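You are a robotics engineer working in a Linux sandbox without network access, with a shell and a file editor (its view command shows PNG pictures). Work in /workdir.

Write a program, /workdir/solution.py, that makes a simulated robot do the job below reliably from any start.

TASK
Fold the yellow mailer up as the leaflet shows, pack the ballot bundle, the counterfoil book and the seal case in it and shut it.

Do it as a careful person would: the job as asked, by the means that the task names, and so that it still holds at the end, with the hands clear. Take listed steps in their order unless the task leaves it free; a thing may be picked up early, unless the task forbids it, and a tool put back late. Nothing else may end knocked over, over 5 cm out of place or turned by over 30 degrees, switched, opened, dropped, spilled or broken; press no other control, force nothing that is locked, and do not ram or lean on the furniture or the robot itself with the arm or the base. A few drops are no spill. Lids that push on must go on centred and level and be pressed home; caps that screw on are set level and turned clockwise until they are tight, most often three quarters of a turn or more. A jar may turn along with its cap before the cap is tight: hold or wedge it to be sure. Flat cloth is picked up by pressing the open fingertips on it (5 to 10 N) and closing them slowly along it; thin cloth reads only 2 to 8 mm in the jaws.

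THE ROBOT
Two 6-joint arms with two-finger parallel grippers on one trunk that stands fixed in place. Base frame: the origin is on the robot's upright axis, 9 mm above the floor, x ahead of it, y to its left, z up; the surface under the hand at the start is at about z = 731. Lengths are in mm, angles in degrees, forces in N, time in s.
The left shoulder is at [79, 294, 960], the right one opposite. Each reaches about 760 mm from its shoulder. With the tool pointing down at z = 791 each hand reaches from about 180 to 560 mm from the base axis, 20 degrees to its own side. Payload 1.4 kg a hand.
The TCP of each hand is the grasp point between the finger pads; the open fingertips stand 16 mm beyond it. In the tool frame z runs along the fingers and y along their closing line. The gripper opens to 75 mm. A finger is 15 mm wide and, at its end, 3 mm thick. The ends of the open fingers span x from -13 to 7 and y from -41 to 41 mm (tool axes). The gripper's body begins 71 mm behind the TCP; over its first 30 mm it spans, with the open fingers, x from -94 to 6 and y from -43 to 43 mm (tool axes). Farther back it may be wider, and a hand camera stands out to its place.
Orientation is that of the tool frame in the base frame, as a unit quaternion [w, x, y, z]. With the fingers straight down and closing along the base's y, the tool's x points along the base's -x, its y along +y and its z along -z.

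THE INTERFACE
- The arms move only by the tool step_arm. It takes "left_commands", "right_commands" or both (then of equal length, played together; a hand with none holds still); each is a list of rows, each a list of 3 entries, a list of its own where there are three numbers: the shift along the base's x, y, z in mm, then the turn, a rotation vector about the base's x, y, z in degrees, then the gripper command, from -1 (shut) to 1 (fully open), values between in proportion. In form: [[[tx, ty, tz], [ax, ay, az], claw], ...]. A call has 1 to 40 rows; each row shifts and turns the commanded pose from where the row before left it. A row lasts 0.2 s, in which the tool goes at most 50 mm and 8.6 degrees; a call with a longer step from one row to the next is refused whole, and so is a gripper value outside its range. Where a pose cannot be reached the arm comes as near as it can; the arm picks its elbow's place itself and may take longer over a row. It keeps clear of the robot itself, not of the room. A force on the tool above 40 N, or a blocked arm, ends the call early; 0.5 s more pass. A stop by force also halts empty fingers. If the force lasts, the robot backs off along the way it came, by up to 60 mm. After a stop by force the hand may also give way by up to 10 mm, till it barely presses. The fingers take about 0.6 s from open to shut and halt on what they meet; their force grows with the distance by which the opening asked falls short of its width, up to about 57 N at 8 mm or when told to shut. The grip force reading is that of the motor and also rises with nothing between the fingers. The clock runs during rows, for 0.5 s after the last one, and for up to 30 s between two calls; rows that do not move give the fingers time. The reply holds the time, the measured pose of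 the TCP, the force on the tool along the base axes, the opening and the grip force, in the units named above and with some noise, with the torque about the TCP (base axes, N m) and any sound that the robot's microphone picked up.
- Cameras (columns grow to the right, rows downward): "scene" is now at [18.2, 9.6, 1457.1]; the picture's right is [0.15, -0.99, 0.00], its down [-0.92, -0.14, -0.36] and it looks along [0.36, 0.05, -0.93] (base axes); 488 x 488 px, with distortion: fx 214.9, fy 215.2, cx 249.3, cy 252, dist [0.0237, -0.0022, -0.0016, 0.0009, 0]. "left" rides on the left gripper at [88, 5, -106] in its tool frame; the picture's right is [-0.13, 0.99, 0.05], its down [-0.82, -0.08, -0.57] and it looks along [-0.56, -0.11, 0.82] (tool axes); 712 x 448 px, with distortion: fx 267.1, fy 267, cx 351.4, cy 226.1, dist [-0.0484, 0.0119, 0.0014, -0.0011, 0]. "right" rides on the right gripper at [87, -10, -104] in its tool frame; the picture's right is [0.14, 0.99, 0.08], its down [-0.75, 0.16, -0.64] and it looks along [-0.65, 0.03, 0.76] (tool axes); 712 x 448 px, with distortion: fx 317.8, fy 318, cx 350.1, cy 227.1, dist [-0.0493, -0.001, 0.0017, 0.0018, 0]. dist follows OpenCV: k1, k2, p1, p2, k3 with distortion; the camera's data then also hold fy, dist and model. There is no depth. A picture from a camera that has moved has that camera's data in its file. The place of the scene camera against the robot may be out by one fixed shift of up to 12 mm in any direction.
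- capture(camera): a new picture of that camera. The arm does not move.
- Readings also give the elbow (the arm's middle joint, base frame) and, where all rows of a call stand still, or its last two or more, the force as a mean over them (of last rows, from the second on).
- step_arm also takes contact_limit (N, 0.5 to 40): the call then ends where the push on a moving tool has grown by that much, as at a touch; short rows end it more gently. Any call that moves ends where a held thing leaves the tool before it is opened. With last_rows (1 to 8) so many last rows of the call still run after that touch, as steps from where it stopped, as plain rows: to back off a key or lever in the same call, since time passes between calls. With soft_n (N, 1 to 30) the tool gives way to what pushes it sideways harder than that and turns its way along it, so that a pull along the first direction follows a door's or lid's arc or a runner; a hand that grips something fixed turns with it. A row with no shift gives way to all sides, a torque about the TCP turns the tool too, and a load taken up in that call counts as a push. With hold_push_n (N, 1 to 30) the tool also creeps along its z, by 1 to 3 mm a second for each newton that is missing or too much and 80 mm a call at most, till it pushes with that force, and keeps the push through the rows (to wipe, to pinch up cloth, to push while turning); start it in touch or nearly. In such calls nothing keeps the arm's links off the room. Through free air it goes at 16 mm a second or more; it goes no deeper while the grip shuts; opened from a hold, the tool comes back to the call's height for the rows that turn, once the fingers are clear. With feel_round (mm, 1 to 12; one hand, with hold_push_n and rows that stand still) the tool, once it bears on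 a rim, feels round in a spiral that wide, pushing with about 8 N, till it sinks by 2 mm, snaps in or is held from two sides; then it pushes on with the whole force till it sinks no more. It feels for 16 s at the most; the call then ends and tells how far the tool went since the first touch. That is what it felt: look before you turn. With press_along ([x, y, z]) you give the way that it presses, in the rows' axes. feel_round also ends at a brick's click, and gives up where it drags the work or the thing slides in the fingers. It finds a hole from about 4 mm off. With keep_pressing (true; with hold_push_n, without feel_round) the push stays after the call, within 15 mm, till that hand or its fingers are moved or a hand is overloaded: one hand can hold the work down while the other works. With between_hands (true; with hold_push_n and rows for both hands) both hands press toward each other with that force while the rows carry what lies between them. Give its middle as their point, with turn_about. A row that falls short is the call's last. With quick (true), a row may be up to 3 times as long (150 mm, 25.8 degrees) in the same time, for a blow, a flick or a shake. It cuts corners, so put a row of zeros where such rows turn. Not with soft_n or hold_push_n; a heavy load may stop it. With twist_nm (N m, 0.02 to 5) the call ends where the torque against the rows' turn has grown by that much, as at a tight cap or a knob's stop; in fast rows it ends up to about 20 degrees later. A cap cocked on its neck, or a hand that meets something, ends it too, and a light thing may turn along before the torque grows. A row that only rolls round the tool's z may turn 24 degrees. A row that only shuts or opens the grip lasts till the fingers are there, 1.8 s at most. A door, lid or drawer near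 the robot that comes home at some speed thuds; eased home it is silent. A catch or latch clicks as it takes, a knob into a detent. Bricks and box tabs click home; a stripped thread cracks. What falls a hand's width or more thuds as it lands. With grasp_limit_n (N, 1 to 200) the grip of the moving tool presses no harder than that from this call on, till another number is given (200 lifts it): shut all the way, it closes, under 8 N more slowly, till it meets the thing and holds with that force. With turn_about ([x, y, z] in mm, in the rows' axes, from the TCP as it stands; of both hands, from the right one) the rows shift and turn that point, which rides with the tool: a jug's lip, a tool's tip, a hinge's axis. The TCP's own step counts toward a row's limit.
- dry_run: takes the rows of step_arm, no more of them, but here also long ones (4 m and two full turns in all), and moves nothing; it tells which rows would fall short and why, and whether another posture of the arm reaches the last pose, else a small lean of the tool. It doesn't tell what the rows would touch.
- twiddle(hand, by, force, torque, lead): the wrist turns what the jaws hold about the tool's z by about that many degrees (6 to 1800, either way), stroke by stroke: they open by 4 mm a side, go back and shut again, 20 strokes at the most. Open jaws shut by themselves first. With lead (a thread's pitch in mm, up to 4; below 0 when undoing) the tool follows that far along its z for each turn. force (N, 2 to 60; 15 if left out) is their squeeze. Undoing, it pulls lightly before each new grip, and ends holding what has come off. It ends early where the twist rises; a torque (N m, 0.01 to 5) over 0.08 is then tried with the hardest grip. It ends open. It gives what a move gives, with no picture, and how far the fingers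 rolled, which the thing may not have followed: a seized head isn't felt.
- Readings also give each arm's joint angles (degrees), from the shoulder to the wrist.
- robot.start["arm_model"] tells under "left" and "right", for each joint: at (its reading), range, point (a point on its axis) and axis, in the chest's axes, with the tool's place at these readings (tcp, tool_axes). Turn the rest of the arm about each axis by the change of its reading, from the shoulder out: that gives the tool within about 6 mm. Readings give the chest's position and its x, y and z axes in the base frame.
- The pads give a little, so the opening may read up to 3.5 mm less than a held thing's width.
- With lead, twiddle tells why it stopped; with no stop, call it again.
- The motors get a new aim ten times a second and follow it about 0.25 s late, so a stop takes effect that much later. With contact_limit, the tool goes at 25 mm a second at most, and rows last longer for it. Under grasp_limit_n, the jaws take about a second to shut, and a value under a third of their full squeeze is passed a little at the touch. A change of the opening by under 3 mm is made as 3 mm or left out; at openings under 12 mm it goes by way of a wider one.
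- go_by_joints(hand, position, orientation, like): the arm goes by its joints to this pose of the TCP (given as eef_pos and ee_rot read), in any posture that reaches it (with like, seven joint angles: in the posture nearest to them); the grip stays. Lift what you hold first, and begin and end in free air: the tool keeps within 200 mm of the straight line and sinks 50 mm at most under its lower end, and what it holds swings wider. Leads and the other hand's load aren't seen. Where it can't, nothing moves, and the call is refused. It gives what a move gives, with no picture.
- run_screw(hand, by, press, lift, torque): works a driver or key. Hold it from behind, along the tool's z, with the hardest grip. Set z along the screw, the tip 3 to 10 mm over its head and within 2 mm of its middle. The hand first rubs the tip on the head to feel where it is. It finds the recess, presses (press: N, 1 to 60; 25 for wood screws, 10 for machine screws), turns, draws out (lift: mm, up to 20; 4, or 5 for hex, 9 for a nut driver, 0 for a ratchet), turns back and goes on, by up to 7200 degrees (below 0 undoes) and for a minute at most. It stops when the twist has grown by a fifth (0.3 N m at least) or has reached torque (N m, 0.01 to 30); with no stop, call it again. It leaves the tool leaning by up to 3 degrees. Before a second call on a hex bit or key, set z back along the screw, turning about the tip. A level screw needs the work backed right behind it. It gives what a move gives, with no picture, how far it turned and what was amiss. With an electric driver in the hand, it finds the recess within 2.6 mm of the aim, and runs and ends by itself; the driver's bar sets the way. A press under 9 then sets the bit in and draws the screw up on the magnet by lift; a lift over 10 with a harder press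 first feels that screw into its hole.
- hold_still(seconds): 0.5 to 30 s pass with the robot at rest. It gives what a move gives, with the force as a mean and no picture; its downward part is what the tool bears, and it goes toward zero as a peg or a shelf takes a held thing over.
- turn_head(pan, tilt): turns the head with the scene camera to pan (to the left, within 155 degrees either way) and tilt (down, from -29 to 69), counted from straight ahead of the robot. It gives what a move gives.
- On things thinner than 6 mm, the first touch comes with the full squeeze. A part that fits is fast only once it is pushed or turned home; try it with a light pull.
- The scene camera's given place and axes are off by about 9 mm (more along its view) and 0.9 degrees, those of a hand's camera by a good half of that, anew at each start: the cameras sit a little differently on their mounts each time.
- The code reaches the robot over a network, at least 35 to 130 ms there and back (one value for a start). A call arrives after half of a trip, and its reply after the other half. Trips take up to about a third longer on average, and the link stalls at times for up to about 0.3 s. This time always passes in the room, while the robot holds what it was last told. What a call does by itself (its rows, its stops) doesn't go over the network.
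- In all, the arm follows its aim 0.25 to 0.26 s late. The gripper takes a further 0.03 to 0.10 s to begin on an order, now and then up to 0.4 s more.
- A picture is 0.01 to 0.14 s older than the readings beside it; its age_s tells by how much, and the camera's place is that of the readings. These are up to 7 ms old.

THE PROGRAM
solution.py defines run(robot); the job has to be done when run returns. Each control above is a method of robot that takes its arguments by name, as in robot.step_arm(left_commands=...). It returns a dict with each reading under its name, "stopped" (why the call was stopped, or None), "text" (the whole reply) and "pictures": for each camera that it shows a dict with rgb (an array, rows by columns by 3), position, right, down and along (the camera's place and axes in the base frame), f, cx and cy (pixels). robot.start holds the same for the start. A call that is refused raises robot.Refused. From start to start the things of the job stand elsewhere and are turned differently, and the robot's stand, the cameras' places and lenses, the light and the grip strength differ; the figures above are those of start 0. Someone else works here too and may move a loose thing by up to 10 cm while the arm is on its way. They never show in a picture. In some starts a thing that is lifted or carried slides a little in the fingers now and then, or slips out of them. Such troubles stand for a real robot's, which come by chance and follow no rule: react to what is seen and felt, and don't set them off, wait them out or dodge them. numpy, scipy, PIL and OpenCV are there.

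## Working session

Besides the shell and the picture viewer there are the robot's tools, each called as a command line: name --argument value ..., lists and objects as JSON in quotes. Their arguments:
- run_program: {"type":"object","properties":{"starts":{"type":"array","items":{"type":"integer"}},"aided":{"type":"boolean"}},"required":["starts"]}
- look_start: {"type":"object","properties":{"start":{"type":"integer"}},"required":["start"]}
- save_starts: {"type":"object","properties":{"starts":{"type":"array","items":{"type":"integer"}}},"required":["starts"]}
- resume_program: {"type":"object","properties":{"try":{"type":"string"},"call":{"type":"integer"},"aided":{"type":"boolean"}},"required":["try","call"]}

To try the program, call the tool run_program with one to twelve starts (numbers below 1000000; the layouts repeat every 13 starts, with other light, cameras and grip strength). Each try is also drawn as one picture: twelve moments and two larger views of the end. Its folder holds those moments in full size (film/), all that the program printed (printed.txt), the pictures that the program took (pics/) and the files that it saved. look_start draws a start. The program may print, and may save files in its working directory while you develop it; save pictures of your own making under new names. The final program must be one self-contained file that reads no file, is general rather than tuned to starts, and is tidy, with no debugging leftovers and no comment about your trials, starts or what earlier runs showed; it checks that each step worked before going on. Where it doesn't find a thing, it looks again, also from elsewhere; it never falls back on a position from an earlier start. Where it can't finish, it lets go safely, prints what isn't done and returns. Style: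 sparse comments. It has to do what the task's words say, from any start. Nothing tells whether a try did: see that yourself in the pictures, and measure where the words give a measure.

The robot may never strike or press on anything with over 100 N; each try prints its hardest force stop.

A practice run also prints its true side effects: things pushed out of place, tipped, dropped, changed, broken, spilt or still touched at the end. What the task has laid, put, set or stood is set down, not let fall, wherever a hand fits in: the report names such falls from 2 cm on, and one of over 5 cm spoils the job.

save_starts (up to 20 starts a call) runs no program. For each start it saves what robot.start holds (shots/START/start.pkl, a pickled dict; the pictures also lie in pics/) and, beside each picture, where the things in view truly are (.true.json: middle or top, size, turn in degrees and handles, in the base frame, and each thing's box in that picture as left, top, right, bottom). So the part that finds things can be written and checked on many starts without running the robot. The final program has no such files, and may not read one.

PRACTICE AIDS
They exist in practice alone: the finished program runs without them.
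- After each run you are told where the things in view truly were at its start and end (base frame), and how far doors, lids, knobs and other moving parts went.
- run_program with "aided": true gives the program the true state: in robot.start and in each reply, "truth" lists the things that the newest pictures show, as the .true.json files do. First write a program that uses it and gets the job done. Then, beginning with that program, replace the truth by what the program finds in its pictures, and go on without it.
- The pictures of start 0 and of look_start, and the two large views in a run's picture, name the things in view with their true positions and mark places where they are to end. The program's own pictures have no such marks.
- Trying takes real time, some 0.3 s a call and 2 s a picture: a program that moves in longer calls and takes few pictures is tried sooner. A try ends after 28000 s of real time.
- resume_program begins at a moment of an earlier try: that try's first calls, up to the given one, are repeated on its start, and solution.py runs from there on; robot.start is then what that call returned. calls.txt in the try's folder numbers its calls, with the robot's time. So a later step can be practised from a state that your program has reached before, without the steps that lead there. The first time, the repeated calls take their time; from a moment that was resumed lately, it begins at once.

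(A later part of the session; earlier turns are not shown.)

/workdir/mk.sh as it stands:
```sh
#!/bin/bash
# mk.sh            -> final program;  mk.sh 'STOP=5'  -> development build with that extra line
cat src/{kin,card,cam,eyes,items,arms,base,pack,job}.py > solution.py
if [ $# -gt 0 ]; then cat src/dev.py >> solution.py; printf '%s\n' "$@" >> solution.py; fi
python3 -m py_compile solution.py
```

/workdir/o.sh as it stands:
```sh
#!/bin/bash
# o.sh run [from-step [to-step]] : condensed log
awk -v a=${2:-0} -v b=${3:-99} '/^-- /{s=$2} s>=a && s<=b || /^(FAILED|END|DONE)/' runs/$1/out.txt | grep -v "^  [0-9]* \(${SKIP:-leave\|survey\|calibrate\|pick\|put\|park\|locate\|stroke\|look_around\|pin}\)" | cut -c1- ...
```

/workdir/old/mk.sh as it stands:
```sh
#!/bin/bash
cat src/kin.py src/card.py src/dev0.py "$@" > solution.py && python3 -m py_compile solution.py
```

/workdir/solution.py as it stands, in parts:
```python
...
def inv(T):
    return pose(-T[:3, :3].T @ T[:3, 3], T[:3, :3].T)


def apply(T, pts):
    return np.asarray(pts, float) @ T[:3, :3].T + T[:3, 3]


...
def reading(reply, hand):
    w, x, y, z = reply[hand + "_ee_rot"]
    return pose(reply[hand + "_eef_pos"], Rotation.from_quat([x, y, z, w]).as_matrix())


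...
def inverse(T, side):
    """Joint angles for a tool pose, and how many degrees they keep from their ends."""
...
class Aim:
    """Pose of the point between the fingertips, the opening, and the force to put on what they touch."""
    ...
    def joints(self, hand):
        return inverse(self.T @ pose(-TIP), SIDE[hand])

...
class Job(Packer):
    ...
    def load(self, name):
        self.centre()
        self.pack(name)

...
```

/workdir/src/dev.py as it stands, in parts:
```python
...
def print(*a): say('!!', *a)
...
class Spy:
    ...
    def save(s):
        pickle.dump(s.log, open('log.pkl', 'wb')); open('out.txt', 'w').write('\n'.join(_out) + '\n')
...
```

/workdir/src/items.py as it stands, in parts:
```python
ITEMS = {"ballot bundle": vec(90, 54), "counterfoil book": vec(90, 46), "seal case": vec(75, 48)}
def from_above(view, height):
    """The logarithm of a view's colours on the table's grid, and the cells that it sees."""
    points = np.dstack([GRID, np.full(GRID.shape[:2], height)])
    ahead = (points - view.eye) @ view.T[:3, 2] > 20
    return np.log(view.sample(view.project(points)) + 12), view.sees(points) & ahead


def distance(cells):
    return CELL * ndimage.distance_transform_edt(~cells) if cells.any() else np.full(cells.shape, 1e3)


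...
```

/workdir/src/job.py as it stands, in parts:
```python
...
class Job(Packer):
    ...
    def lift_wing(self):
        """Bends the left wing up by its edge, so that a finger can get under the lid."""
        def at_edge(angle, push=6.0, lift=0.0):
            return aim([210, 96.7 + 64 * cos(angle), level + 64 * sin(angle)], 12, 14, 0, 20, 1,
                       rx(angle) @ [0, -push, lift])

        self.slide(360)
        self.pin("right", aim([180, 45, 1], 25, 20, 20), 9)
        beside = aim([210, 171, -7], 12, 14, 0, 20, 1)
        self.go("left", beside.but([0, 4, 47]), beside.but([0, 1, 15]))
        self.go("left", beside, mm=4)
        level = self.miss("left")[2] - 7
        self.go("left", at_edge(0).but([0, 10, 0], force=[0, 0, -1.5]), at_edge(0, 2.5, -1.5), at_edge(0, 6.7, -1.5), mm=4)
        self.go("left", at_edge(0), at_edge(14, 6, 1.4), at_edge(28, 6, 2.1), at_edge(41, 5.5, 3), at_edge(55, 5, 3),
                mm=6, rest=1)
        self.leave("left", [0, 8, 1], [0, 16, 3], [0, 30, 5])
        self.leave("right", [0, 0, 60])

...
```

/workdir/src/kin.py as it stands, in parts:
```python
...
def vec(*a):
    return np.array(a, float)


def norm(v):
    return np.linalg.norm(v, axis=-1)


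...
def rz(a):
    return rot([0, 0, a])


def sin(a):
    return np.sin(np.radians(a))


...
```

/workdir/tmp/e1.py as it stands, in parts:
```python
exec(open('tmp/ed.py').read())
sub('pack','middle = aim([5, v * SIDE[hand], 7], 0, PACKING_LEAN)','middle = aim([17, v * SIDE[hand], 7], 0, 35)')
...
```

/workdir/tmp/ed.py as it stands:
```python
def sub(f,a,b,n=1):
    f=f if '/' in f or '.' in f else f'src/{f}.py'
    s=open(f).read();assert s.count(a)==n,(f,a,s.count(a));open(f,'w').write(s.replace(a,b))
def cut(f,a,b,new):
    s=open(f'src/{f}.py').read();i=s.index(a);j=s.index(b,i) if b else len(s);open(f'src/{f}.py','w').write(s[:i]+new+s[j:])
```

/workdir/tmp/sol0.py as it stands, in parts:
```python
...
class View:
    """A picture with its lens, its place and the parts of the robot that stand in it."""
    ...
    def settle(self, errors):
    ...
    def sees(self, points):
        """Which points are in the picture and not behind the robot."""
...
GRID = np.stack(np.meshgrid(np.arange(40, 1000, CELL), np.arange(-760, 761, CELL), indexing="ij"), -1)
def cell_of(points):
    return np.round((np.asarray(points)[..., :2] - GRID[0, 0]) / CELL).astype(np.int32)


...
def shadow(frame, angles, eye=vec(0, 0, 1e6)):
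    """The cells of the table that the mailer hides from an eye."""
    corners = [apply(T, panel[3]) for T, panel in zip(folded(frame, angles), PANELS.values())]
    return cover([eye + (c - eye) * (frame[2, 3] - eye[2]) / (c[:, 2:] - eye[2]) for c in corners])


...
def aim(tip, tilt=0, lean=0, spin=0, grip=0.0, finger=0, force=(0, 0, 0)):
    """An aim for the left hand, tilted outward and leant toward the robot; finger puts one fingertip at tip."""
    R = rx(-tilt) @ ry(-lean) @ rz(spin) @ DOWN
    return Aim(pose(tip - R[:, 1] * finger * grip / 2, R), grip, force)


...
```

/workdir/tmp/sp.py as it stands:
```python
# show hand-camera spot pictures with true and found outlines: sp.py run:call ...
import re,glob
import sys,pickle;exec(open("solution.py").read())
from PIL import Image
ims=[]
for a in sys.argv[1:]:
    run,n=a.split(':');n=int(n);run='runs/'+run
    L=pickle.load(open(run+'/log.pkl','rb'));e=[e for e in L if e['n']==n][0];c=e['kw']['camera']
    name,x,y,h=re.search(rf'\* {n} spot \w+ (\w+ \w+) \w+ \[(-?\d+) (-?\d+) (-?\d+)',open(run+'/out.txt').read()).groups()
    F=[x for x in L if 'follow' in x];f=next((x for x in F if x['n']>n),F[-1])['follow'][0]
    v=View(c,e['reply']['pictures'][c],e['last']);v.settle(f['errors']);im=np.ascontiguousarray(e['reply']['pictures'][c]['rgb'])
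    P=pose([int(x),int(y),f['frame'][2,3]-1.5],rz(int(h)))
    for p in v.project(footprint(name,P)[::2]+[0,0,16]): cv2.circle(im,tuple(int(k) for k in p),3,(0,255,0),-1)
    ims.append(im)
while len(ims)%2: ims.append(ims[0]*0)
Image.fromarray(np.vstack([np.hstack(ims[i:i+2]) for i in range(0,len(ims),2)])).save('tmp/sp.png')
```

```bash
cd /workdir && cat > tmp/ft3.py <<'EOF'
import sys,pickle;exec(open("solution.py").read())
np.set_printoptions(precision=1,suppress=True,linewidth=200)
for run in sys.argv[1:]:
    L=pickle.load(open(f'runs/{run}/log.pkl','rb'));print(run)
    for e in [e for e in L if e.get('fn')=='lift_wing'][:3]:
        B=e['B'];A=inv(B)@e['at']['left'];W=inv(B)@e['aim']['left'][0];g=e['last']['left_opening']
        print(e['n'],'q',inverse(reading(e['last'],'left'),1)[0],'want',Aim(e['aim']['left'][0]).joints('left')[0],'fingers',apply(A,[0,g/2,0]),apply(A,[0,-g/2,0]),'z',A[:3,2]*57,W[:3,2]*57, 'F',e['last']['left_ft_force'],e['last']['left_ft_torque'])
EOF
python3 tmp/ft3.py 095_start89 091_start76 080_start11 093_start80 095_start96 095_start91
```

```text
095_start89
169 q [11.1 77.9 27.1 61.7 79.5 11.4] want [11.4 71.  40.4 52.8 80.4 10.7] fingers [212.5 170.5   8.8] [212.4 152.7  12.7] z [ 14.8 -11.9 -53.7] [ 13.8 -11.5 -54.1] F [2.1, -0.8, 0.4] [-0.01, 0.05, -0.02]
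170 q [11.2 78.2 27.1 61.6 79.3 11.8] want [11.5 72.2 41.6 50.5 80.4 10.8] fingers [211.3 170.8   5.3] [211.3 150.   10. ] z [ 14.5 -12.  -53.8] [ 13.8 -11.5 -54.1] F [-1.8, 0.8, 4.0] [0.03, 0.02, -0.04]
172 q [15.1 76.5 29.3 58.6 75.1 14.8] want [12.6 71.9 39.3 52.9 80.7 11.8] fingers [208.4 116.4  15.8] [207.4  96.1  22.3] z [ 15.  -17.4 -52.2] [ 13.8 -11.5 -54.1] F [-6.1, 2.2, 0.9] [0.01, -0.04, 0.01]
091_start76
152 q [11.  74.8 35.4 58.3 79.6 12. ] want [11.3 69.8 44.4 50.  80.6 11.3] fingers [207.2 173.2   4.7] [207.2 153.7   8.9] z [ 13.1 -11.5 -54.3] [ 13.8 -11.5 -54.1] F [-3.7, 1.7, 0.8] [0.0, 0.03, -0.06]
153 q [11.  74.8 35.8 57.8 79.7 12. ] want [11.4 71.1 45.2 47.8 80.6 11.4] fingers [207.6 173.1   3.1] [207.6 153.6   7.3] z [ 13.2 -11.5 -54.2] [ 13.8 -11.5 -54.1] F [-0.6, 2.0, 7.4] [0.1, 0.02, 0.0]
155 q [13.  76.1 33.  58.6 78.8 14.1] want [12.5 70.8 43.4 49.7 80.9 12.4] fingers [207.5 149.5   4.9] [207.4 129.8   9.6] z [ 13.2 -12.9 -53.9] [ 13.8 -11.5 -54.1] F [3.2, 4.0, 4.7] [0.22, 0.04, 0.06]
080_start11
149 q [10.9 71.7 42.5 53.9 79.8 13.1] want [11.3 66.9 50.8 46.3 80.9 12.3] fingers [207.8 172.5   5.1] [207.7 152.9   9.4] z [ 13.4 -11.7 -54.2] [ 13.8 -11.5 -54.1] F [-1.3, 1.9, 0.9] [-0.04, 0.03, -0.05]
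150 q [10.9 71.9 42.7 53.6 79.8 13.1] want [11.4 68.3 51.4 44.2 80.9 12.4] fingers [207.6 171.9   2.8] [207.6 152.2   7.1] z [ 13.4 -11.7 -54.1] [ 13.8 -11.5 -54.1] F [-0.1, 1.1, 6.7] [0.04, 0.04, -0.03]
152 q [12.7 72.6 41.2 53.7 79.3 15.2] want [12.5 68.  49.8 46.  81.2 13.5] fingers [207.5 151.8   4.1] [207.5 131.8   8.8] z [ 13.5 -12.7 -53.9] [ 13.8 -11.5 -54.1] F [-2.4, 6.3, 1.9] [0.07, -0.02, -0.03]
093_start80
126 q [10.2 59.8 63.2 38.9 80.8 11.8] want [ 9.6 63.4 55.8 44.6 81.  13. ] fingers [208.4 170.1   6.7] [208.4 150.6  10.9] z [ 13.9 -11.6 -54.1] [ 13.8 -11.5 -54.1] F [-2.4, 0.4, 0.6] [-0.02, 0.0, -0.02]
127 q [10.3 60.6 63.3 38.7 80.7 11.8] want [ 9.7 64.9 56.6 42.5 81.1 13.1] fingers [205.7 170.5  -0.5] [205.8 150.9   3.7] z [ 13.2 -11.4 -54.2] [ 13.8 -11.5 -54.1] F [-3.6, 1.5, 5.6] [0.02, 0.04, 0.03]
129 q [11.6 61.7 61.1 39.5 80.2 12.8] want [10.8 64.8 55.2 43.8 81.4 14.1] fingers [207.7 155.3   0.4] [207.6 135.1   5. ] z [ 13.2 -12.3 -54.1] [ 13.8 -11.5 -54.1] F [-4.5, 6.3, 1.9] [0.09, 0.01, -0.02]
095_start96
107 q [11.3 70.  42.8 53.4 82.  13.4] want [11.7 65.5 51.1 47.  81.5 14.6] fingers [209.5 172.9   6.5] [209.5 153.4  10.7] z [ 13.4 -11.6 -54.2] [ 13.8 -11.5 -54.1] F [3.5, -0.9, -0.2] [0.02, 0.04, 0.01]
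108 q [11.4 70.2 43.9 52.1 82.2 13.5] want [11.8 66.9 52.  44.8 81.5 14.7] fingers [208.6 172.4  -0.2] [208.6 152.7   4. ] z [ 13.4 -11.5 -54.2] [ 13.8 -11.5 -54.1] F [-0.3, 1.3, 2.9] [0.06, 0.0, -0.04]
110 q [12.9 71.3 41.7 52.9 82.  15.1] want [12.9 67.  50.2 46.3 81.8 15.7] fingers [208.5 156.4   0.4] [208.5 136.3   4.9] z [ 13.4 -12.1 -54.1] [ 13.8 -11.5 -54.1] F [-3.2, 6.1, 1.7] [0.1, 0.0, 0.01]
095_start91
69 q [11.5 67.2 47.5 49.4 79.  11.8] want [12.1 66.5 48.7 48.8 80.9 12.5] fingers [210.7 172.8   7.7] [210.6 153.1  12. ] z [ 13.8 -11.9 -54. ] [ 13.8 -11.5 -54.1] F [3.4, -0.1, 0.9] [-0.04, 0.07, -0.02]
70 q [11.6 67.9 47.8 48.6 79.1 12.2] want [12.2 67.8 49.6 46.6 80.9 12.6] fingers [209.9 172.2   0.4] [210.  152.5   4.7] z [ 13.6 -11.7 -54.1] [ 13.8 -11.5 -54.1] F [-1.0, 0.4, 5.3] [0.02, 0.04, -0.02]
72 q [13.3 68.6 46.1 49.7 79.2 13.6] want [13.3 67.7 47.9 48.1 81.2 13.7] fingers [207.6 155.6   1.7] [207.5 135.6   6.2] z [ 13.2 -12.  -54.1] [ 13.8 -11.5 -54.1] F [-1.0, 6.9, 2.7] [0.15, 0.03, -0.08]
```

```bash
cd /workdir && python3 - <<'EOF'
exec(open('tmp/ed.py').read())
sub('job','level + 64 * sin(angle)], 12, 14, 0, 20, 1,','level + 64 * sin(angle)], 12, 20, 0, 20, 1,')
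sub('job','beside = aim([210, 171, -7], 12, 14, 0, 20, 1)','beside = aim([210, 171, -7], 12, 20, 0, 20, 1)')
EOF
SKIP='survey\|let_go' ./o.sh 095_start96 13 13 | head -50; grep -n "spot\|!!" runs/095_start96/out.txt | head -30
```

```text
-- 13 pack the ballot bundle
 * 364 spot scene ballot bundle False [544 440 16] err [9 2 -1]
  365 locate l[-129 478 231]e[4 3 -3]F[-2 -1 -2]g75 r[-151 482 231]e[-1 0 -7]F[-1 -2 -1]g75 box[2 0 0] 
 * 366 spot scene ballot bundle True [536 431 18] err [-1 -4 1]
  367 locate l[-60 246 126]e[-2 1 -5]F[-1 1 2]g10 r[-71 254 126]e[-3 -1 -1]F[-1 -1 0]g36 box[2 0 0] 
 * 367 spot scene ballot bundle True [536 431 18] err [-1 -4 1]
  368 pick l[128 422 58]e[0 0 -2]F[0 -1 1]g75 box[2 0 0] 
 * 369 spot left ballot bundle False [536 431 18] err [-1 -4 1]
!! pack the ballot bundle: the ballot bundle is not under the hand
 * 379 see 0.99 [415 5 1] box[2 0 0]
 * 379 spot scene ballot bundle False [536 431 18] err [-1 -4 1]
  380 locate l[-130 478 231]e[1 3 -5]F[-1 -1 -2]g75 r[-150 482 231]e[-2 0 -2]F[-2 -1 0]g75 box[2 0 0] 
 * 381 spot scene ballot bundle True [536 431 18] err [-1 -4 1]
  382 locate l[-60 246 126]e[-3 0 -5]F[-1 0 1]g15 r[-70 254 126]e[-3 1 -3]F[2 0 0]g39 box[2 0 0] 
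 * 382 spot scene ballot bundle True [536 431 18] err [-1 -4 1]
  383 pick l[128 422 58]e[1 2 -1]F[-1 -1 1]g75 box[2 0 0] 
 * 384 spot left ballot bundle False [536 431 18] err [-1 -4 1]
!! pack the ballot bundle: the ballot bundle is not under the hand
 * 394 see 0.99 [415 5 1] box[2 0 0]
 * 394 spot scene ballot bundle False [536 431 18] err [-1 -4 1]
  395 locate l[-130 478 231]e[1 -1 -2]F[-2 -1 -1]g75 r[-150 482 231]e[0 1 -1]F[-1 -1 -1]g75 box[2 0 0] 
 * 396 spot scene ballot bundle True [536 431 18] err [-1 -4 1]
  397 locate l[-60 246 126]e[-2 0 -4]F[2 0 1]g10 r[-70 254 126]e[2 -1 -3]F[-1 -1 0]g36 box[2 0 0] 
 * 397 spot scene ballot bundle True [536 431 18] err [-1 -4 1]
  398 pick l[128 422 58]e[0 -1 -1]F[0 0 1]g75 box[2 0 0] 
 * 399 spot left ballot bundle False [536 431 18] err [-1 -4 1]
!! pack the ballot bundle: the ballot bundle is not under the hand
 * 409 see 0.99 [415 5 1] box[2 0 0]
 * 409 spot scene ballot bundle False [536 431 18] err [-1 -4 1]
  410 locate l[-129 478 231]e[2 0 -2]F[-1 -1 -1]g75 r[-151 482 231]e[0 1 -1]F[-2 -1 -1]g75 box[2 0 0] 
 * 411 spot scene ballot bundle True [536 431 18] err [-1 -4 1]
  412 locate l[-59 246 126]e[-3 0 -1]F[2 1 0]g16 r[-71 253 126]e[0 0 1]F[0 1 0]g39 box[2 0 0] 
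FAILED 13 pack the ballot bundle could not pack the ballot bundle
END f=89 b=89 lfe=90 lbe=90 lo=90 lt=90 li=90 lw=26 rfe=90 rbe=90 ro=90 rt=90 ri=90 wall 887
8: * 16 spot scene ballot bundle True [499 235 123] err [5 -6 0]
9: * 16 spot scene counterfoil book True [676 251 111] err [-3 6 2]
10: * 16 spot scene seal case True [340 -483 69] err [1 0 -2]
14: * 17 spot scene counterfoil book True [676 251 111] err [3 4 2]
20: * 24 spot scene counterfoil book True [595 282 108] err [2 3 0]
22: * 26 spot left counterfoil book True [599 284 108] err [3 -1 0]
35: * 40 spot scene ballot bundle True [499 236 123] err [0 -2 0]
37: * 42 spot left ballot bundle True [512 233 123] err [-39 -19 0]
41:!! put the ballot bundle aside: the ballot bundle is not in the hand
50: * 55 spot scene ballot bundle True [578 196 123] err [0 -2 0]
52: * 57 spot left ballot bundle True [577 199 123] err [-3 0 0]
295: * 364 spot scene ballot bundle False [544 440 16] err [9 2 -1]
297: * 366 spot scene ballot bundle True [536 431 18] err [-1 -4 1]
299: * 367 spot scene ballot bundle True [536 431 18] err [-1 -4 1]
301: * 369 spot left ballot bundle False [536 431 18] err [-1 -4 1]
302:!! pack the ballot bundle: the ballot bundle is not under the hand
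311: * 379 spot scene ballot bundle False [536 431 18] err [-1 -4 1]
313: * 381 spot scene ballot bundle True [536 431 18] err [-1 -4 1]
315: * 382 spot scene ballot bundle True [536 431 18] err [-1 -4 1]
317: * 384 spot left ballot bundle False [536 431 18] err [-1 -4 1]
318:!! pack the ballot bundle: the ballot bundle is not under the hand
327: * 394 spot scene ballot bundle False [536 431 18] err [-1 -4 1]
329: * 396 spot scene ballot bundle True [536 431 18] err [-1 -4 1]
331: * 397 spot scene ballot bundle True [536 431 18] err [-1 -4 1]
333: * 399 spot left ballot bundle False [536 431 18] err [-1 -4 1]
334:!! pack the ballot bundle: the ballot bundle is not under the hand
343: * 409 spot scene ballot bundle False [536 431 18] err [-1 -4 1]
345: * 411 spot scene ballot bundle True [536 431 18] err [-1 -4 1]
```

```bash
cd /workdir && ./mk.sh && python3 tmp/sp.py 095_start96:369 095_start96:42 095_start96:57 095_start96:26; cat tmp/de.py tmp/ds.py tmp/it.py
```

```text
import sys,pickle,os,time
exec(''.join(open(f'src/{n}.py').read() for n in 'kin card cam eyes items'.split()))
D=pickle.load(open('tmp/ds.pkl','rb'))
NEAR=pickle.load(open('tmp/near.pkl','rb')) if os.path.exists('tmp/near.pkl') else {}
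def view(d):
    v=View(d['c'],d['pic'],d['last']);v.settle(d['errors']);return v
t0=trace_item
def near(d):
    global trace_item
    k=(d['run'],d['n'],d['name'])
    if k not in NEAR:
        trace_item=lambda v,s,n:n
        w=(distance(d['top'])<10)&(distance(d['leaf'])>20)&(norm(GRID-d['true'][:2,3])<(160 if d['c']=='scene' else 130))
        NEAR[k]=find_item(view(d),d['name'],d['frame'][2,3]-1.5,w,~shadow(d['frame'],d['fold']));trace_item=t0
    return NEAR[k]
def evalu(fn,hand=True,show=6):
    E=[]
    for d in D:
        if (d['c']!='scene')!=hand: continue
        n,cl=near(d)
        v=view(d)
        if cl<0.12 or v.sees(apply(d['true'],vec([1,1,0],[1,-1,0],[-1,1,0],[-1,-1,0])*[*ITEMS[d['name']]/2,0])+[0,0,8]).mean()<(0.6 if hand else 1): continue
        P=fn(v,ITEMS[d['name']],n);X=inv(d['true'])@P;s=np.sign(apply(inv(d['true']),v.eye)[:2])
        e=[*(X[:2,3]*s),wrap(2*heading(X))/2];E.append(e);B=inv(d['frame'])@d['true']
        if max(abs(e[0]),abs(e[1])*1.3,abs(e[2]))>show: print(d['run'][5:],d['n'],d['name'],np.round(e),'near',np.round(apply(inv(d['true']),vec(*n))[:2]*s),'in'*bool(abs(B[0,3])<64 and abs(B[1,3])<100))
    E=np.array(E);print(len(E),'mean',E.mean(0).round(1),'median abs',np.median(abs(E),0).round(1),'90%',np.percentile(abs(E),90,axis=0).round(1))
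    pickle.dump(NEAR,open('tmp/near.pkl','wb'))
if __name__=='__main__': exec(sys.argv[1])
import re,glob,sys,pickle,os
exec(open("solution.py").read())
out=pickle.load(open('tmp/ds.pkl','rb')) if os.path.exists('tmp/ds.pkl') else []
have={d['run'] for d in out}
for run in sorted(sum((glob.glob(f'runs/{a}*') for a in sys.argv[1:]),[])):
    if run in have or not os.path.exists(run+'/log.pkl'): continue
    L=pickle.load(open(run+'/log.pkl','rb'));M=pickle.load(open(run+'/marks.pkl','rb'));done=set()
    if not M or 'top' not in M[0]['job']: continue
    top,leaf=M[0]['job']['top'],M[0]['job']['leaflet'];F=[x for x in L if 'follow' in x]
    if not F: continue
    for n,c,name,x,y in re.findall(r'\* (\d+) spot (\w+) (\w+ \w+) \w+ \[(-?\d+) (-?\d+)',open(run+'/out.txt').read()):
        e=[e for e in L if e['n']<=int(n) and e['call']=='capture' and e['kw']['camera']==c]
        if not e or (e[-1]['n'],name) in done: continue
        e=e[-1];done.add((e['n'],name));f=next((x for x in F if x['n']>e['n']),F[-1])['follow'][0]
        t=[t for t in e['reply'].get('truth',[]) if t['name']==name]
        if not t: continue
        out.append(dict(run=run,n=e['n'],c=c,name=name,pic=e['reply']['pictures'][c],last=e['last'],errors=f['errors'],frame=f['frame'],fold=f['fold'],top=top,leaf=leaf,true=f['gauge']@pose(t[0]['centre'],rz(t[0]['yaw']))))
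pickle.dump(out,open('tmp/ds.pkl','wb'));print(len(out),sum(d['c']!='scene' for d in out))
# replay item spotting on logged runs
import re,glob
exec(open('tmp/v2.py').read().split("if __name__")[0])
for run in sorted(sum((glob.glob(f'runs/{a}*') for a in sys.argv[1:]),[])):
    L=pickle.load(open(run+'/log.pkl','rb'));M=pickle.load(open(run+'/marks.pkl','rb'));D={e['n']:e for e in L};o=[];done=set()
    if not M: continue
    top,leaf=M[0]['job']['top'],M[0]['job']['leaflet']
    for n,c,name,x,y in re.findall(r'\* (\d+) spot (\w+) (\w+ \w+) \w+ \[(-?\d+) (-?\d+)',open(run+'/out.txt').read()):
        e=[e for e in L if e['n']<=int(n) and e['call']=='capture' and e['kw']['camera']==c]
        if not e or (e[-1]['n'],name) in done: continue
        e=e[-1];done.add((e['n'],name));F=[x for x in L if 'follow' in x];f=next((x for x in F if x['n']>e['n']),F[-1])['follow'][0]
        v=View(c,e['reply']['pictures'][c],e['last']);v.settle(f['errors'])
        w=(distance(top)<10)&(distance(leaf)>20)&(norm(GRID-[int(x),int(y)])<(160 if c=='scene' else 130))
        p,cl=find_item(v,name,f['frame'][2,3]-1.5,w,~shadow(f['frame'],f['fold']))
        t=[t for t in e['reply'].get('truth',[]) if t['name']==name];err=norm(p[:2,3]-apply(f['gauge'],t[0]['centre'])[:2]) if t else -1
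        o.append(f"{c[0]}{name[0].upper()}{cl*100:.0f}"+(f"!{err:.0f}@{e['n']}" if not 0<=err<8 else ''))
    print(run[5:],*o)
```

View /workdir/tmp/sp.png

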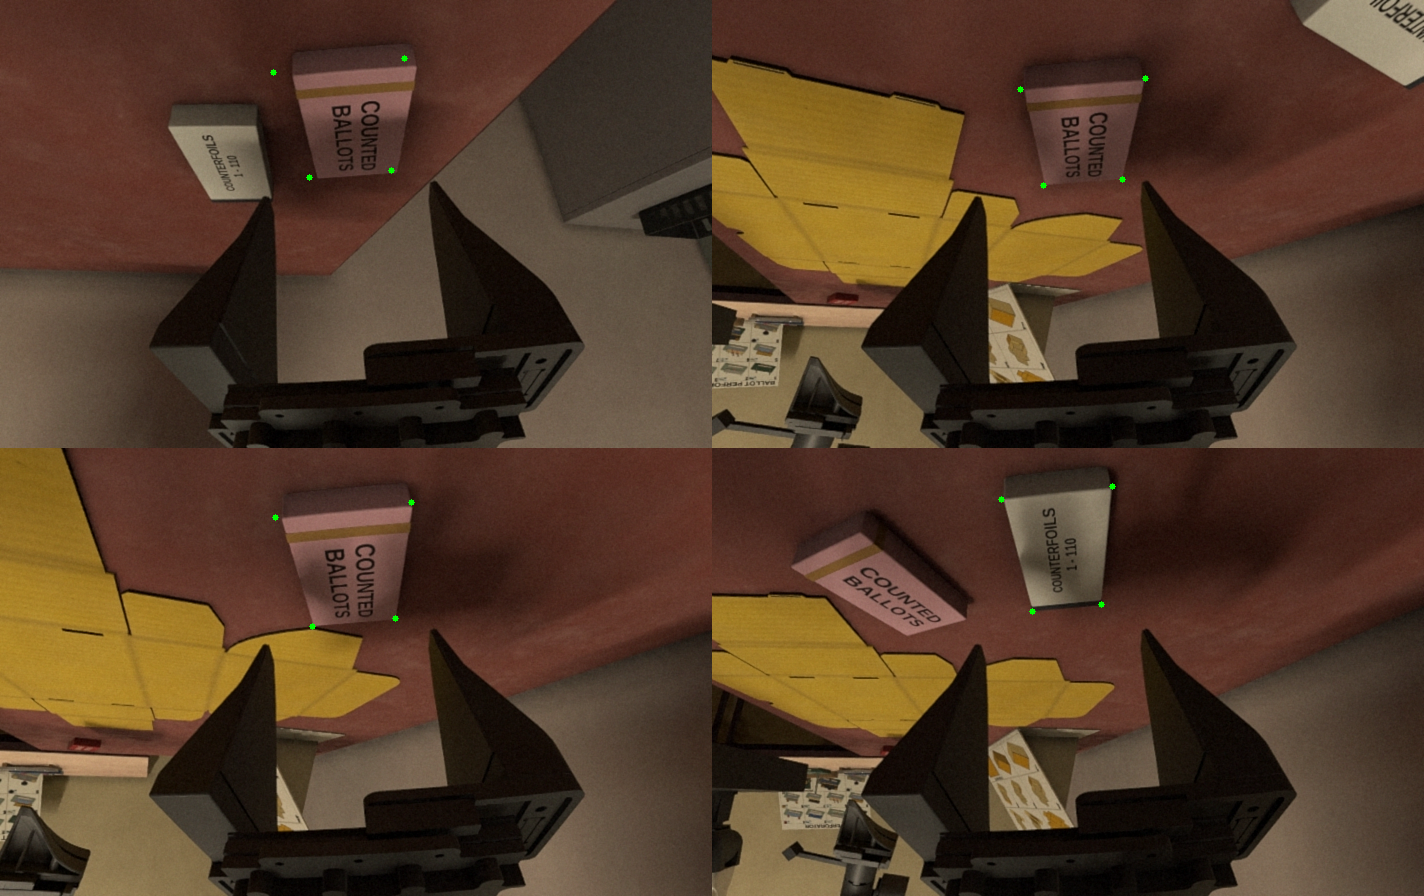

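```bash
cd /workdir && python3 tmp/ds.py 091 093 095 && cat > tmp/cl.py <<'EOF'
import sys,pickle,os,time
exec(''.join(open(f'src/{n}.py').read() for n in 'kin card cam eyes items'.split()))
if not os.path.exists('tmp/cl.pkl') or os.path.getmtime('tmp/cl.pkl')<os.path.getmtime('tmp/ds.pkl'):
    C=[]
    for d in pickle.load(open('tmp/ds.pkl','rb')):
        v=View(d['c'],d['pic'],d['last']);v.settle(d['errors']);hand=d['c']!='scene'
        if v.sees(apply(d['true'],vec([1,1,0],[1,-1,0],[-1,1,0],[-1,-1,0],[0,1,0],[0,-1,0],[1,0,0],[-1,0,0])*[*ITEMS[d['name']]/2,0])+[0,0,8]).mean()<(0.6 if hand else 1): continue
        colour,seen=from_above(v,d['frame'][2,3]-1.5+12);B=inv(d['frame'])@d['true']
        w=(distance(d['top'])<10)&(distance(d['leaf'])>20)&(norm(GRID-d['true'][:2,3])<(130 if hand else 300))
        C.append(dict(id=(d['run'][5:],d['n'],d['c'],d['name'],'in'*bool(abs(B[0,3])<64 and abs(B[1,3])<100)),colour=colour.astype(np.float16),seen=seen,where=w,bare=~shadow(d['frame'],d['fold']),true=d['true'],name=d['name'],hand=hand,top=d['top']))
    pickle.dump(C,open('tmp/cl.pkl','wb'))
C=pickle.load(open('tmp/cl.pkl','rb'))
def score0(c,mix=lambda b:(np.max(b,0)+np.mean(b,0))/2,own=False):
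    name,colour,where,bare=c['name'],c['colour'].astype(np.float32),c['where']&c['seen'],c['bare']
    ground = np.median(colour[where & bare], 0)
    window = ndimage.find_objects((distance(where) < 70).astype(int))[0]
    colour, where = colour[window], where[window]
    red, green, blue = np.moveaxis(colour - ground, -1, 0)
    odd = {"ballot bundle": np.maximum(3 * (red - 1.5 * green + 0.5 * blue), blue), "counterfoil book": blue,
           "seal case": np.maximum(2.5 * (red - green), blue - 0.2)}[name]
    odd = np.tanh(np.maximum(odd, 0))
    def fit(colour):
        red, green, blue = np.moveaxis(colour, -1, 0)
        pink, reddish = red - 1.5 * green + 0.5 * blue - 0.14, red - green - 0.46
        return np.clip(0.6+{"ballot bundle": np.minimum(pink, -reddish), "counterfoil book": -pink, "seal case": reddish}[name]/0.1,0,1)
    alike=odd*(own+(1-own)*fit(cv2.GaussianBlur(colour,(0,0),1))) if own is not False else odd
    scores = []
    for turn in range(0, 180, 15):
        u, v = np.moveaxis((GRID[:35, :35] - GRID[17, 17]) @ rz(turn)[:2, :2], -1, 0)
        ends, sides = abs(u) - ITEMS[name][0] / 2, abs(v) - ITEMS[name][1] / 2
        out = np.maximum(ends, sides)
        masks = [(abs(out - 11) < 5) & (edge > 0) & (s * along > 0) for edge, along in ((ends, u), (sides, v)) for s in (1, -1)]
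        beside = [cv2.filter2D(alike, -1, mask / mask.sum()) for mask in masks]
        inside=cv2.filter2D(odd,-1,(out<-4)/(out<-4).sum())
        scores.append((inside - mix(beside)) * fit(cv2.filter2D(colour, -1, (out < -8) / (out < -8).sum())))
    return np.max(scores, 0) * where,GRID[window]
def ev(fn,n=8,**k):
    R=[]
    for c in C:
        s,G=fn(c,**k);d=norm(G-c['true'][:2,3])
        R.append((s[d<22].max(),s[d>45].max(),d.ravel()[s.argmax()],c['hand'],c['id']))
    for h in (True,False):
        r=[x for x in R if x[3]==h];print('hand' if h else 'scene',len(r),'TP pct',np.percentile([x[0] for x in r],[0,1,3,10,50]).round(2),'FP',np.percentile([x[1] for x in r],[50,90,97,99,100]).round(2),'off',np.percentile([x[2] for x in r],[50,90,99,100]).round())
        for x in sorted(r)[:n]: print('  low',round(x[0],2),round(x[1],2),round(x[2]),*x[4])
        for x in sorted(r,key=lambda x:-x[1])[:n]: print('  fp ',round(x[0],2),round(x[1],2),round(x[2]),*x[4])
if __name__=='__main__': exec(sys.argv[1])
EOF
time python3 tmp/cl.py 'ev(score0,6);ev(score0,6,own=0.0)'
```

```text
930 270
hand 268 TP pct [0.05 0.17 0.25 0.3  0.58] FP [0.16 0.25 0.29 0.38 0.47] off [  6.  12.  65. 116.]
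  low 0.05 0.14 43 095_start96 42 left ballot bundle 
  low 0.15 0.22 113 095_start96 399 left ballot bundle 
  low 0.16 0.21 116 095_start96 369 left ballot bundle 
  low 0.18 0.22 108 095_start96 384 left ballot bundle 
  low 0.2 0.16 32 093_start80 19 left ballot bundle 
  low 0.21 0.1 7 088_start27 34 left counterfoil book 
  fp  0.52 0.47 31 091_start73 76 left seal case 
  fp  0.52 0.46 27 091_start73 61 left seal case 
  fp  0.49 0.44 27 091_start73 46 left seal case 
  fp  0.65 0.35 9 071_start4 36 left seal case 
  fp  0.3 0.33 32 082_start3 18 left ballot bundle 
  fp  0.62 0.31 6 091_start73 34 left seal case 
scene 514 TP pct [0.27 0.33 0.39 0.47 0.64] FP [0.13 0.22 0.28 0.33 0.39] off [ 4.  7. 10. 11.]
  low 0.27 0.18 4 079_start9 3 scene ballot bundle 
  low 0.28 0.05 4 085_start33 421 scene seal case in
  low 0.29 0.03 5 095_start92 390 scene seal case in
  low 0.3 0.0 2 080_start11 556 scene seal case in
  low 0.3 0.0 3 093_start81 384 scene seal case in
  low 0.33 0.0 6 088_start44 415 scene seal case in
  fp  0.5 0.39 3 093_start78 3 scene ballot bundle 
  fp  0.8 0.38 2 093_start81 357 scene counterfoil book in
  fp  0.49 0.38 5 093_start78 297 scene ballot bundle 
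  fp  0.82 0.34 1 093_start82 344 scene counterfoil book in
  fp  0.84 0.33 3 080_start11 529 scene counterfoil book in
  fp  0.49 0.33 9 080_start8 450 scene seal case 
hand 268 TP pct [0.1  0.21 0.26 0.31 0.59] FP [0.18 0.28 0.35 0.43 0.51] off [  7.  13. 116. 127.]
  low 0.1 0.38 126 095_start96 42 left ballot bundle 
  low 0.2 0.16 32 093_start80 19 left ballot bundle 
  low 0.21 0.1 7 088_start27 34 left counterfoil book 
  low 0.21 0.41 116 095_start96 399 left ballot bundle 
  low 0.23 0.4 116 095_start96 369 left ballot bundle 
  low 0.23 0.41 113 095_start96 384 left ballot bundle 
  fp  0.56 0.51 31 091_start73 76 left seal case 
  fp  0.55 0.5 27 091_start73 61 left seal case 
  fp  0.5 0.45 27 091_start73 46 left seal case 
  fp  0.23 0.41 113 095_start96 384 left ballot bundle 
  fp  0.21 0.41 116 095_start96 399 left ballot bundle 
  fp  0.23 0.4 116 095_start96 369 left ballot bundle 
scene 514 TP pct [0.27 0.4  0.45 0.52 0.69] FP [0.18 0.35 0.44 0.48 0.54] off [  4.   8.  10. 222.]
  low 0.27 0.36 222 079_start9 3 scene ballot bundle 
  low 0.33 0.11 5 095_start96 3 scene seal case 
  low 0.37 0.21 2 091_start74 476 scene ballot bundle 
  low 0.38 0.18 6 095_start87 380 scene ballot bundle 
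  low 0.39 0.19 5 091_start74 3 scene ballot bundle 
  low 0.4 0.18 2 095_start87 3 scene ballot bundle 
  fp  0.84 0.54 3 080_start11 529 scene counterfoil book in
  fp  0.82 0.52 1 093_start82 344 scene counterfoil book in
  fp  0.58 0.5 3 082_start2 3 scene ballot bundle 
  fp  0.58 0.49 3 080_start2 3 scene ballot bundle 
  fp  0.86 0.49 3 095_start91 332 scene counterfoil book in
  fp  0.54 0.48 1 082_start6 421 scene ballot bundle 
real	3m36.167s
user	3m20.233s
sys	0m14.394s
```

```bash
cd /workdir && cat > tmp/cl2.py <<'EOF'
import sys;sys.argv=['','pass'];exec(open('tmp/cl.py').read())
from collections import defaultdict
T=defaultdict(list)
for c in C:
    if c['id'][4]: continue
    col=c['colour'].astype(np.float32);P=apply(inv(c['true']),np.dstack([GRID,np.full(GRID.shape[:2],c['true'][2,3])]))[...,:2]
    out=(abs(P)-ITEMS[c['name']]/2).max(-1);i=(out<-5)&c['seen'];o=(abs(out-16)<6)&c['seen']&c['bare']&c['top']
    if not o.any() or not i.any(): continue
    a,b=np.median(col[i],0),np.median(col[o],0);g=np.median(col[c['where']&c['seen']&c['bare']],0)
    T[c['name'],int(c['id'][0].split('start')[1])%13,c['hand']].append([a[0]-a[1],a[2]-a[1],b[0]-b[1],b[2]-b[1],a[1]-b[1],b[1]-g[1]])
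np.set_printoptions(precision=2,suppress=True,linewidth=200)
for k in sorted(T):
    if k[2]: A=np.array(T[k]);print(k[0][:6],k[1],len(A),'item',np.median(A[:,:2],0),'table',np.median(A[:,2:4],0),'dG',np.percentile(A[:,4],[0,50,100]),'shade',A[:,5].min().round(2))
EOF
python3 tmp/cl2.py
```

```text
ballot 0 8 item [ 0.34 -0.02] table [ 0.24 -0.34] dG [0.31 0.35 0.61] shade -0.18
ballot 1 13 item [ 0.32 -0.07] table [ 0.32 -0.31] dG [0.19 0.36 0.6 ] shade -0.26
ballot 2 13 item [0.32 0.  ] table [ 0.27 -0.19] dG [-0.03  0.11  0.39] shade -0.18
ballot 3 11 item [ 0.34 -0.09] table [ 0.38 -0.26] dG [0.27 0.44 0.73] shade -0.19
ballot 4 8 item [ 0.27 -0.03] table [ 0.3  -0.25] dG [0.35 0.46 0.65] shade -0.18
ballot 5 14 item [ 0.32 -0.08] table [ 0.42 -0.11] dG [-0.04  0.35  0.5 ] shade -0.21
ballot 6 8 item [0.25 0.04] table [ 0.2  -0.49] dG [-0.03 -0.01  0.51] shade -0.26
ballot 7 4 item [ 0.23 -0.12] table [ 0.4  -0.14] dG [0.63 0.66 0.74] shade -0.22
ballot 8 2 item [ 0.31 -0.02] table [ 0.38 -0.18] dG [0.28 0.28 0.29] shade -0.17
ballot 9 4 item [ 0.28 -0.  ] table [ 0.24 -0.17] dG [0.04 0.27 0.36] shade -0.05
ballot 10 9 item [ 0.35 -0.02] table [ 0.35 -0.17] dG [0.31 0.51 0.68] shade -0.17
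ballot 11 6 item [ 0.33 -0.01] table [ 0.38 -0.27] dG [0.53 0.61 0.66] shade -0.21
ballot 12 3 item [ 0.32 -0.07] table [ 0.33 -0.45] dG [0.21 0.23 0.32] shade -0.05
counte 0 3 item [ 0.1  -0.16] table [ 0.29 -0.38] dG [0.57 0.68 0.75] shade -0.07
counte 1 13 item [ 0.11 -0.15] table [ 0.31 -0.31] dG [0.16 0.46 0.79] shade -0.33
counte 2 9 item [ 0.07 -0.09] table [ 0.29 -0.22] dG [0.71 0.73 0.83] shade -0.13
counte 3 3 item [ 0.13 -0.18] table [ 0.35 -0.38] dG [0.75 0.83 0.87] shade -0.09
counte 4 2 item [ 0.15 -0.26] table [ 0.39 -0.48] dG [0.52 0.53 0.54] shade -0.04
counte 5 11 item [ 0.09 -0.09] table [ 0.41 -0.1 ] dG [0.41 0.67 0.82] shade -0.21
counte 6 6 item [ 0.05 -0.15] table [ 0.21 -0.36] dG [0.72 0.84 1.  ] shade -0.19
counte 7 5 item [ 0.07 -0.07] table [0.44 0.  ] dG [0.69 0.89 0.89] shade -0.05
counte 8 5 item [ 0.12 -0.16] table [ 0.28 -0.27] dG [0.47 0.59 0.73] shade -0.16
counte 9 15 item [ 0.11 -0.18] table [ 0.25 -0.25] dG [0.6  0.81 1.1 ] shade -0.21
counte 10 3 item [ 0.1  -0.18] table [ 0.3  -0.16] dG [0.57 0.77 0.79] shade -0.21
counte 11 5 item [ 0.1  -0.19] table [ 0.3  -0.31] dG [0.59 0.62 0.8 ] shade -0.2
counte 12 10 item [ 0.08 -0.12] table [ 0.29 -0.39] dG [0.48 0.61 0.76] shade -0.17
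seal c 0 3 item [1.   0.03] table [ 0.23 -0.32] dG [-0.51 -0.41 -0.25] shade -0.02
seal c 1 4 item [ 0.91 -0.3 ] table [ 0.33 -0.36] dG [-0.37 -0.15 -0.07] shade -0.17
seal c 2 3 item [1.   0.03] table [ 0.35 -0.21] dG [-0.2  -0.18 -0.01] shade -0.1
seal c 3 8 item [ 1.02 -0.22] table [ 0.38 -0.27] dG [-0.23 -0.13 -0.02] shade -0.22
seal c 4 8 item [ 0.95 -0.05] table [ 0.29 -0.26] dG [-0.58 -0.45 -0.24] shade -0.17
seal c 5 3 item [ 0.86 -0.43] table [ 0.42 -0.13] dG [-0.35 -0.3  -0.24] shade -0.01
seal c 6 2 item [ 0.9  -0.15] table [ 0.28 -0.33] dG [-0.42 -0.34 -0.27] shade -0.03
seal c 7 2 item [ 0.84 -0.1 ] table [ 0.34 -0.13] dG [-0.39 -0.36 -0.34] shade -0.06
seal c 8 8 item [ 0.87 -0.41] table [ 0.3 -0.4] dG [-0.36 -0.22 -0.04] shade -0.24
seal c 9 11 item [0.93 0.08] table [ 0.28 -0.19] dG [-0.63 -0.47 -0.24] shade -0.19
seal c 10 9 item [ 0.93 -0.55] table [ 0.38 -0.18] dG [-0.21 -0.07  0.  ] shade -0.17
seal c 11 5 item [1.21 0.19] table [ 0.36 -0.3 ] dG [-0.6  -0.42 -0.14] shade -0.16
seal c 12 9 item [0.99 0.14] table [ 0.31 -0.38] dG [-0.44 -0.34 -0.22] shade -0.17
```

```bash
cd /workdir && python3 - <<'EOF'
s=open('tmp/cl.py').read()
s=s.replace("own=False):","own=False,floor=0,close=0,rough=0,ontop=0):")
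s=s.replace("    red, green, blue = np.moveaxis(colour - ground, -1, 0)\n","    raw=colour\n    if close: colour=cv2.morphologyEx(colour,cv2.MORPH_CLOSE,np.ones((3,3)))\n    red, green, blue = np.moveaxis(colour - ground, -1, 0)\n")
s=s.replace("    odd = np.tanh(np.maximum(odd, 0))\n","    if rough: odd=np.maximum(odd,floor)+rough*np.maximum(abs(raw[...,1]-cv2.medianBlur(np.ascontiguousarray(raw[...,1]),5))-0.08,0)\n    odd = np.tanh(np.maximum(odd, floor))\n    colour=raw\n    if ontop: odd*=distance(c['top'])[window]<ontop\n")
s=s.replace("def ev(fn,n=8,**k):\n    R=[]\n    for c in C:\n","def ev(fn,n=8,hs=(True,False),**k):\n    R=[];print('---',k)\n    for c in C:\n        if c['hand'] not in hs or c['id'][:2] in STALE: continue\n").replace("for h in (True,False):","for h in hs:")
s=s.replace("def score0","STALE=[('095_start96',42),('093_start80',19),('091_start73',76),('091_start73',61),('091_start73',46),('082_start3',18)]\ndef score0")
open('tmp/cl.py','w').write(s)
EOF
(python3 tmp/cl.py 'H=(True,);ev(score0,3,H,floor=-0.25);ev(score0,3,H,close=1);ev(score0,3,H,rough=2)' > tmp/o0.txt &  python3 tmp/cl.py 'H=(True,);ev(score0,3,H);ev(score0,3,H,ontop=10);ev(score0,3,H,rough=2,close=1,floor=-0.15)' > tmp/o1.txt; wait); cat tmp/o0.txt tmp/o1.txt
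```

```text
--- {'floor': -0.25}
hand 262 TP pct [0.15 0.22 0.27 0.35 0.64] FP [0.19 0.27 0.31 0.34 0.39] off [  7.  11. 113. 128.]
  low 0.15 0.22 113 095_start96 399 left ballot bundle 
  low 0.16 0.23 116 095_start96 369 left ballot bundle 
  low 0.18 0.23 113 095_start96 384 left ballot bundle 
  fp  0.71 0.39 9 071_start4 36 left seal case 
  fp  0.55 0.35 8 086_start27 53 left counterfoil book 
  fp  0.78 0.35 9 080_start11 512 right counterfoil book 
--- {'close': 1}
hand 262 TP pct [0.24 0.25 0.3  0.38 0.56] FP [0.17 0.25 0.28 0.32 0.4 ] off [ 6. 11. 23. 30.]
  low 0.24 0.23 1 095_start96 399 left ballot bundle 
  low 0.24 0.1 7 088_start27 34 left counterfoil book 
  low 0.24 0.23 5 095_start96 369 left ballot bundle 
  fp  0.52 0.4 9 071_start4 36 left seal case 
  fp  0.45 0.35 30 091_start73 34 left seal case 
  fp  0.45 0.32 14 082_start2 18 left ballot bundle 
--- {'rough': 2}
hand 262 TP pct [0.22 0.25 0.31 0.39 0.6 ] FP [0.17 0.24 0.29 0.3  0.34] off [ 6. 11. 30. 33.]
  low 0.22 0.17 2 088_start27 34 left counterfoil book 
  low 0.23 0.22 24 095_start96 369 left ballot bundle 
  low 0.23 0.21 9 095_start96 399 left ballot bundle 
  fp  0.75 0.34 9 071_start4 36 left seal case 
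  fp  0.47 0.31 18 082_start2 18 left ballot bundle 
  fp  0.69 0.3 9 080_start11 512 right counterfoil book 
--- {}
hand 262 TP pct [0.15 0.2  0.26 0.3  0.58] FP [0.16 0.24 0.28 0.3  0.35] off [  6.  11.  62. 116.]
  low 0.15 0.22 113 095_start96 399 left ballot bundle 
  low 0.16 0.21 116 095_start96 369 left ballot bundle 
  low 0.18 0.22 108 095_start96 384 left ballot bundle 
  fp  0.65 0.35 9 071_start4 36 left seal case 
  fp  0.62 0.31 6 091_start73 34 left seal case 
  fp  0.44 0.3 19 082_start2 18 left ballot bundle 
--- {'ontop': 10}
hand 262 TP pct [0.15 0.2  0.26 0.3  0.58] FP [0.16 0.24 0.28 0.3  0.35] off [  6.  12.  62. 116.]
  low 0.15 0.22 113 095_start96 399 left ballot bundle 
  low 0.16 0.21 116 095_start96 369 left ballot bundle 
  low 0.18 0.22 108 095_start96 384 left ballot bundle 
  fp  0.65 0.35 9 071_start4 36 left seal case 
  fp  0.62 0.31 6 091_start73 34 left seal case 
  fp  0.44 0.3 19 082_start2 18 left ballot bundle 
--- {'rough': 2, 'close': 1, 'floor': -0.15}
hand 262 TP pct [0.32 0.35 0.37 0.45 0.65] FP [0.19 0.27 0.3  0.34 0.41] off [ 5. 10. 16. 24.]
  low 0.32 0.23 1 095_start96 399 left ballot bundle 
  low 0.33 0.23 5 095_start96 369 left ballot bundle 
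  low 0.35 0.22 4 088_start27 34 left counterfoil book 
  fp  0.71 0.41 9 071_start4 36 left seal case 
  fp  0.62 0.35 6 091_start73 34 left seal case 
  fp  0.5 0.35 11 082_start2 18 left ballot bundle 
```

```bash
cd /workdir && (python3 tmp/cl.py 'H=(False,);ev(score0,5,H,rough=2,close=1,floor=-0.15)' > tmp/o0.txt &  python3 tmp/cl.py 'H=(True,);ev(score0,3,H,rough=2,close=1);H=(False,);ev(score0,5,H,rough=2,close=1)' > tmp/o1.txt; wait); cat tmp/o0.txt tmp/o1.txt
```

```text
--- {'rough': 2, 'close': 1, 'floor': -0.15}
scene 514 TP pct [0.31 0.36 0.43 0.51 0.68] FP [0.14 0.24 0.32 0.36 0.43] off [ 4.  7.  9. 11.]
  low 0.31 0.05 5 095_start92 390 scene seal case in
  low 0.31 0.06 2 085_start33 421 scene seal case in
  low 0.34 0.0 3 093_start81 384 scene seal case in
  low 0.34 0.17 3 079_start9 3 scene ballot bundle 
  low 0.35 0.1 5 095_start96 3 scene seal case 
  fp  0.86 0.43 2 093_start81 357 scene counterfoil book in
  fp  0.53 0.43 3 093_start78 3 scene ballot bundle 
  fp  0.51 0.42 3 093_start78 297 scene ballot bundle 
  fp  0.98 0.39 3 080_start11 529 scene counterfoil book in
  fp  0.9 0.38 5 085_start12 426 scene counterfoil book in
--- {'rough': 2, 'close': 1}
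hand 262 TP pct [0.24 0.33 0.34 0.44 0.62] FP [0.18 0.25 0.28 0.31 0.37] off [ 5. 10. 16. 24.]
  low 0.24 0.17 2 088_start27 34 left counterfoil book 
  low 0.31 0.22 5 095_start96 399 left ballot bundle 
  low 0.33 0.22 5 095_start96 369 left ballot bundle 
  fp  0.67 0.37 9 071_start4 36 left seal case 
  fp  0.48 0.33 14 082_start2 18 left ballot bundle 
  fp  0.6 0.32 6 091_start73 34 left seal case 
--- {'rough': 2, 'close': 1}
scene 514 TP pct [0.29 0.34 0.4  0.5  0.66] FP [0.13 0.22 0.28 0.33 0.43] off [ 3.  7.  9. 11.]
  low 0.29 0.04 8 095_start92 390 scene seal case in
  low 0.29 0.06 2 085_start33 421 scene seal case in
  low 0.3 0.0 3 093_start81 384 scene seal case in
  low 0.31 0.0 4 080_start11 556 scene seal case in
  low 0.32 0.0 6 088_start44 415 scene seal case in
  fp  0.53 0.43 3 093_start78 3 scene ballot bundle 
  fp  0.51 0.42 3 093_start78 297 scene ballot bundle 
  fp  0.79 0.38 2 093_start81 357 scene counterfoil book in
  fp  0.85 0.34 3 080_start11 529 scene counterfoil book in
  fp  0.51 0.33 9 080_start8 450 scene seal case 
```

```bash
cd /workdir && cat > tmp/cl3.py <<'EOF'
import sys;sys.argv=['','pass'];exec(open('tmp/cl.py').read())
from PIL import Image
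ims=[]
for c in C:
    if c['hand'] or c['id'][1]>3 : continue
    c['where']=(distance(c['top'])<10)&(c['where']|(norm(GRID-c['true'][:2,3])>=300)&(GRID[...,0]<560))
    s,G=score0(c,rough=2,close=1,floor=-0.15);d=norm(G-c['true'][:2,3]);fp=(s*(d>45));p=G.reshape(-1,2)[fp.argmax()]
    ims.append((fp.max()/s[d<22].max(),s[d<22].max(),p,c))
ims.sort(key=lambda x:-x[0]);o=[]
for r,tp,p,c in ims[:8]:
    print(round(r,2),round(tp,2),p,c['id']);im=np.clip((np.exp(c['colour'].astype(np.float32))-12)*1.3,0,255).astype(np.uint8)
    im=cv2.resize(im,None,fx=2,fy=2);cv2.circle(im,tuple((2*cell_of(p))[::-1].tolist()),24,(255,0,0),1);cv2.circle(im,tuple((2*cell_of(c['true'][:3,3]))[::-1].tolist()),24,(0,255,0),1);o.append(im[60:420,40:720][::-1,::-1])
Image.fromarray(np.vstack([np.hstack(o[i:i+2]) for i in range(0,6,2)])).save('tmp/a.png')
EOF
python3 tmp/cl3.py
```

```text
0.77 0.54 [280. 380.] ('093_start78', 3, 'scene', 'ballot bundle', '')
0.72 0.57 [ 420. -652.] ('088_start42', 3, 'scene', 'seal case', '')
0.61 0.32 [464. 516.] ('095_start96', 3, 'scene', 'seal case', '')
0.61 0.49 [ 484. -356.] ('091_start74', 3, 'scene', 'ballot bundle', '')
0.57 0.58 [ 396. -616.] ('072_start0', 3, 'scene', 'ballot bundle', '')
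0.55 0.59 [ 400. -616.] ('080_start0', 3, 'scene', 'ballot bundle', '')
0.55 0.59 [ 396. -616.] ('079_start0', 3, 'scene', 'ballot bundle', '')
0.53 0.61 [ 448. -656.] ('088_start42', 3, 'scene', 'ballot bundle', '')
```

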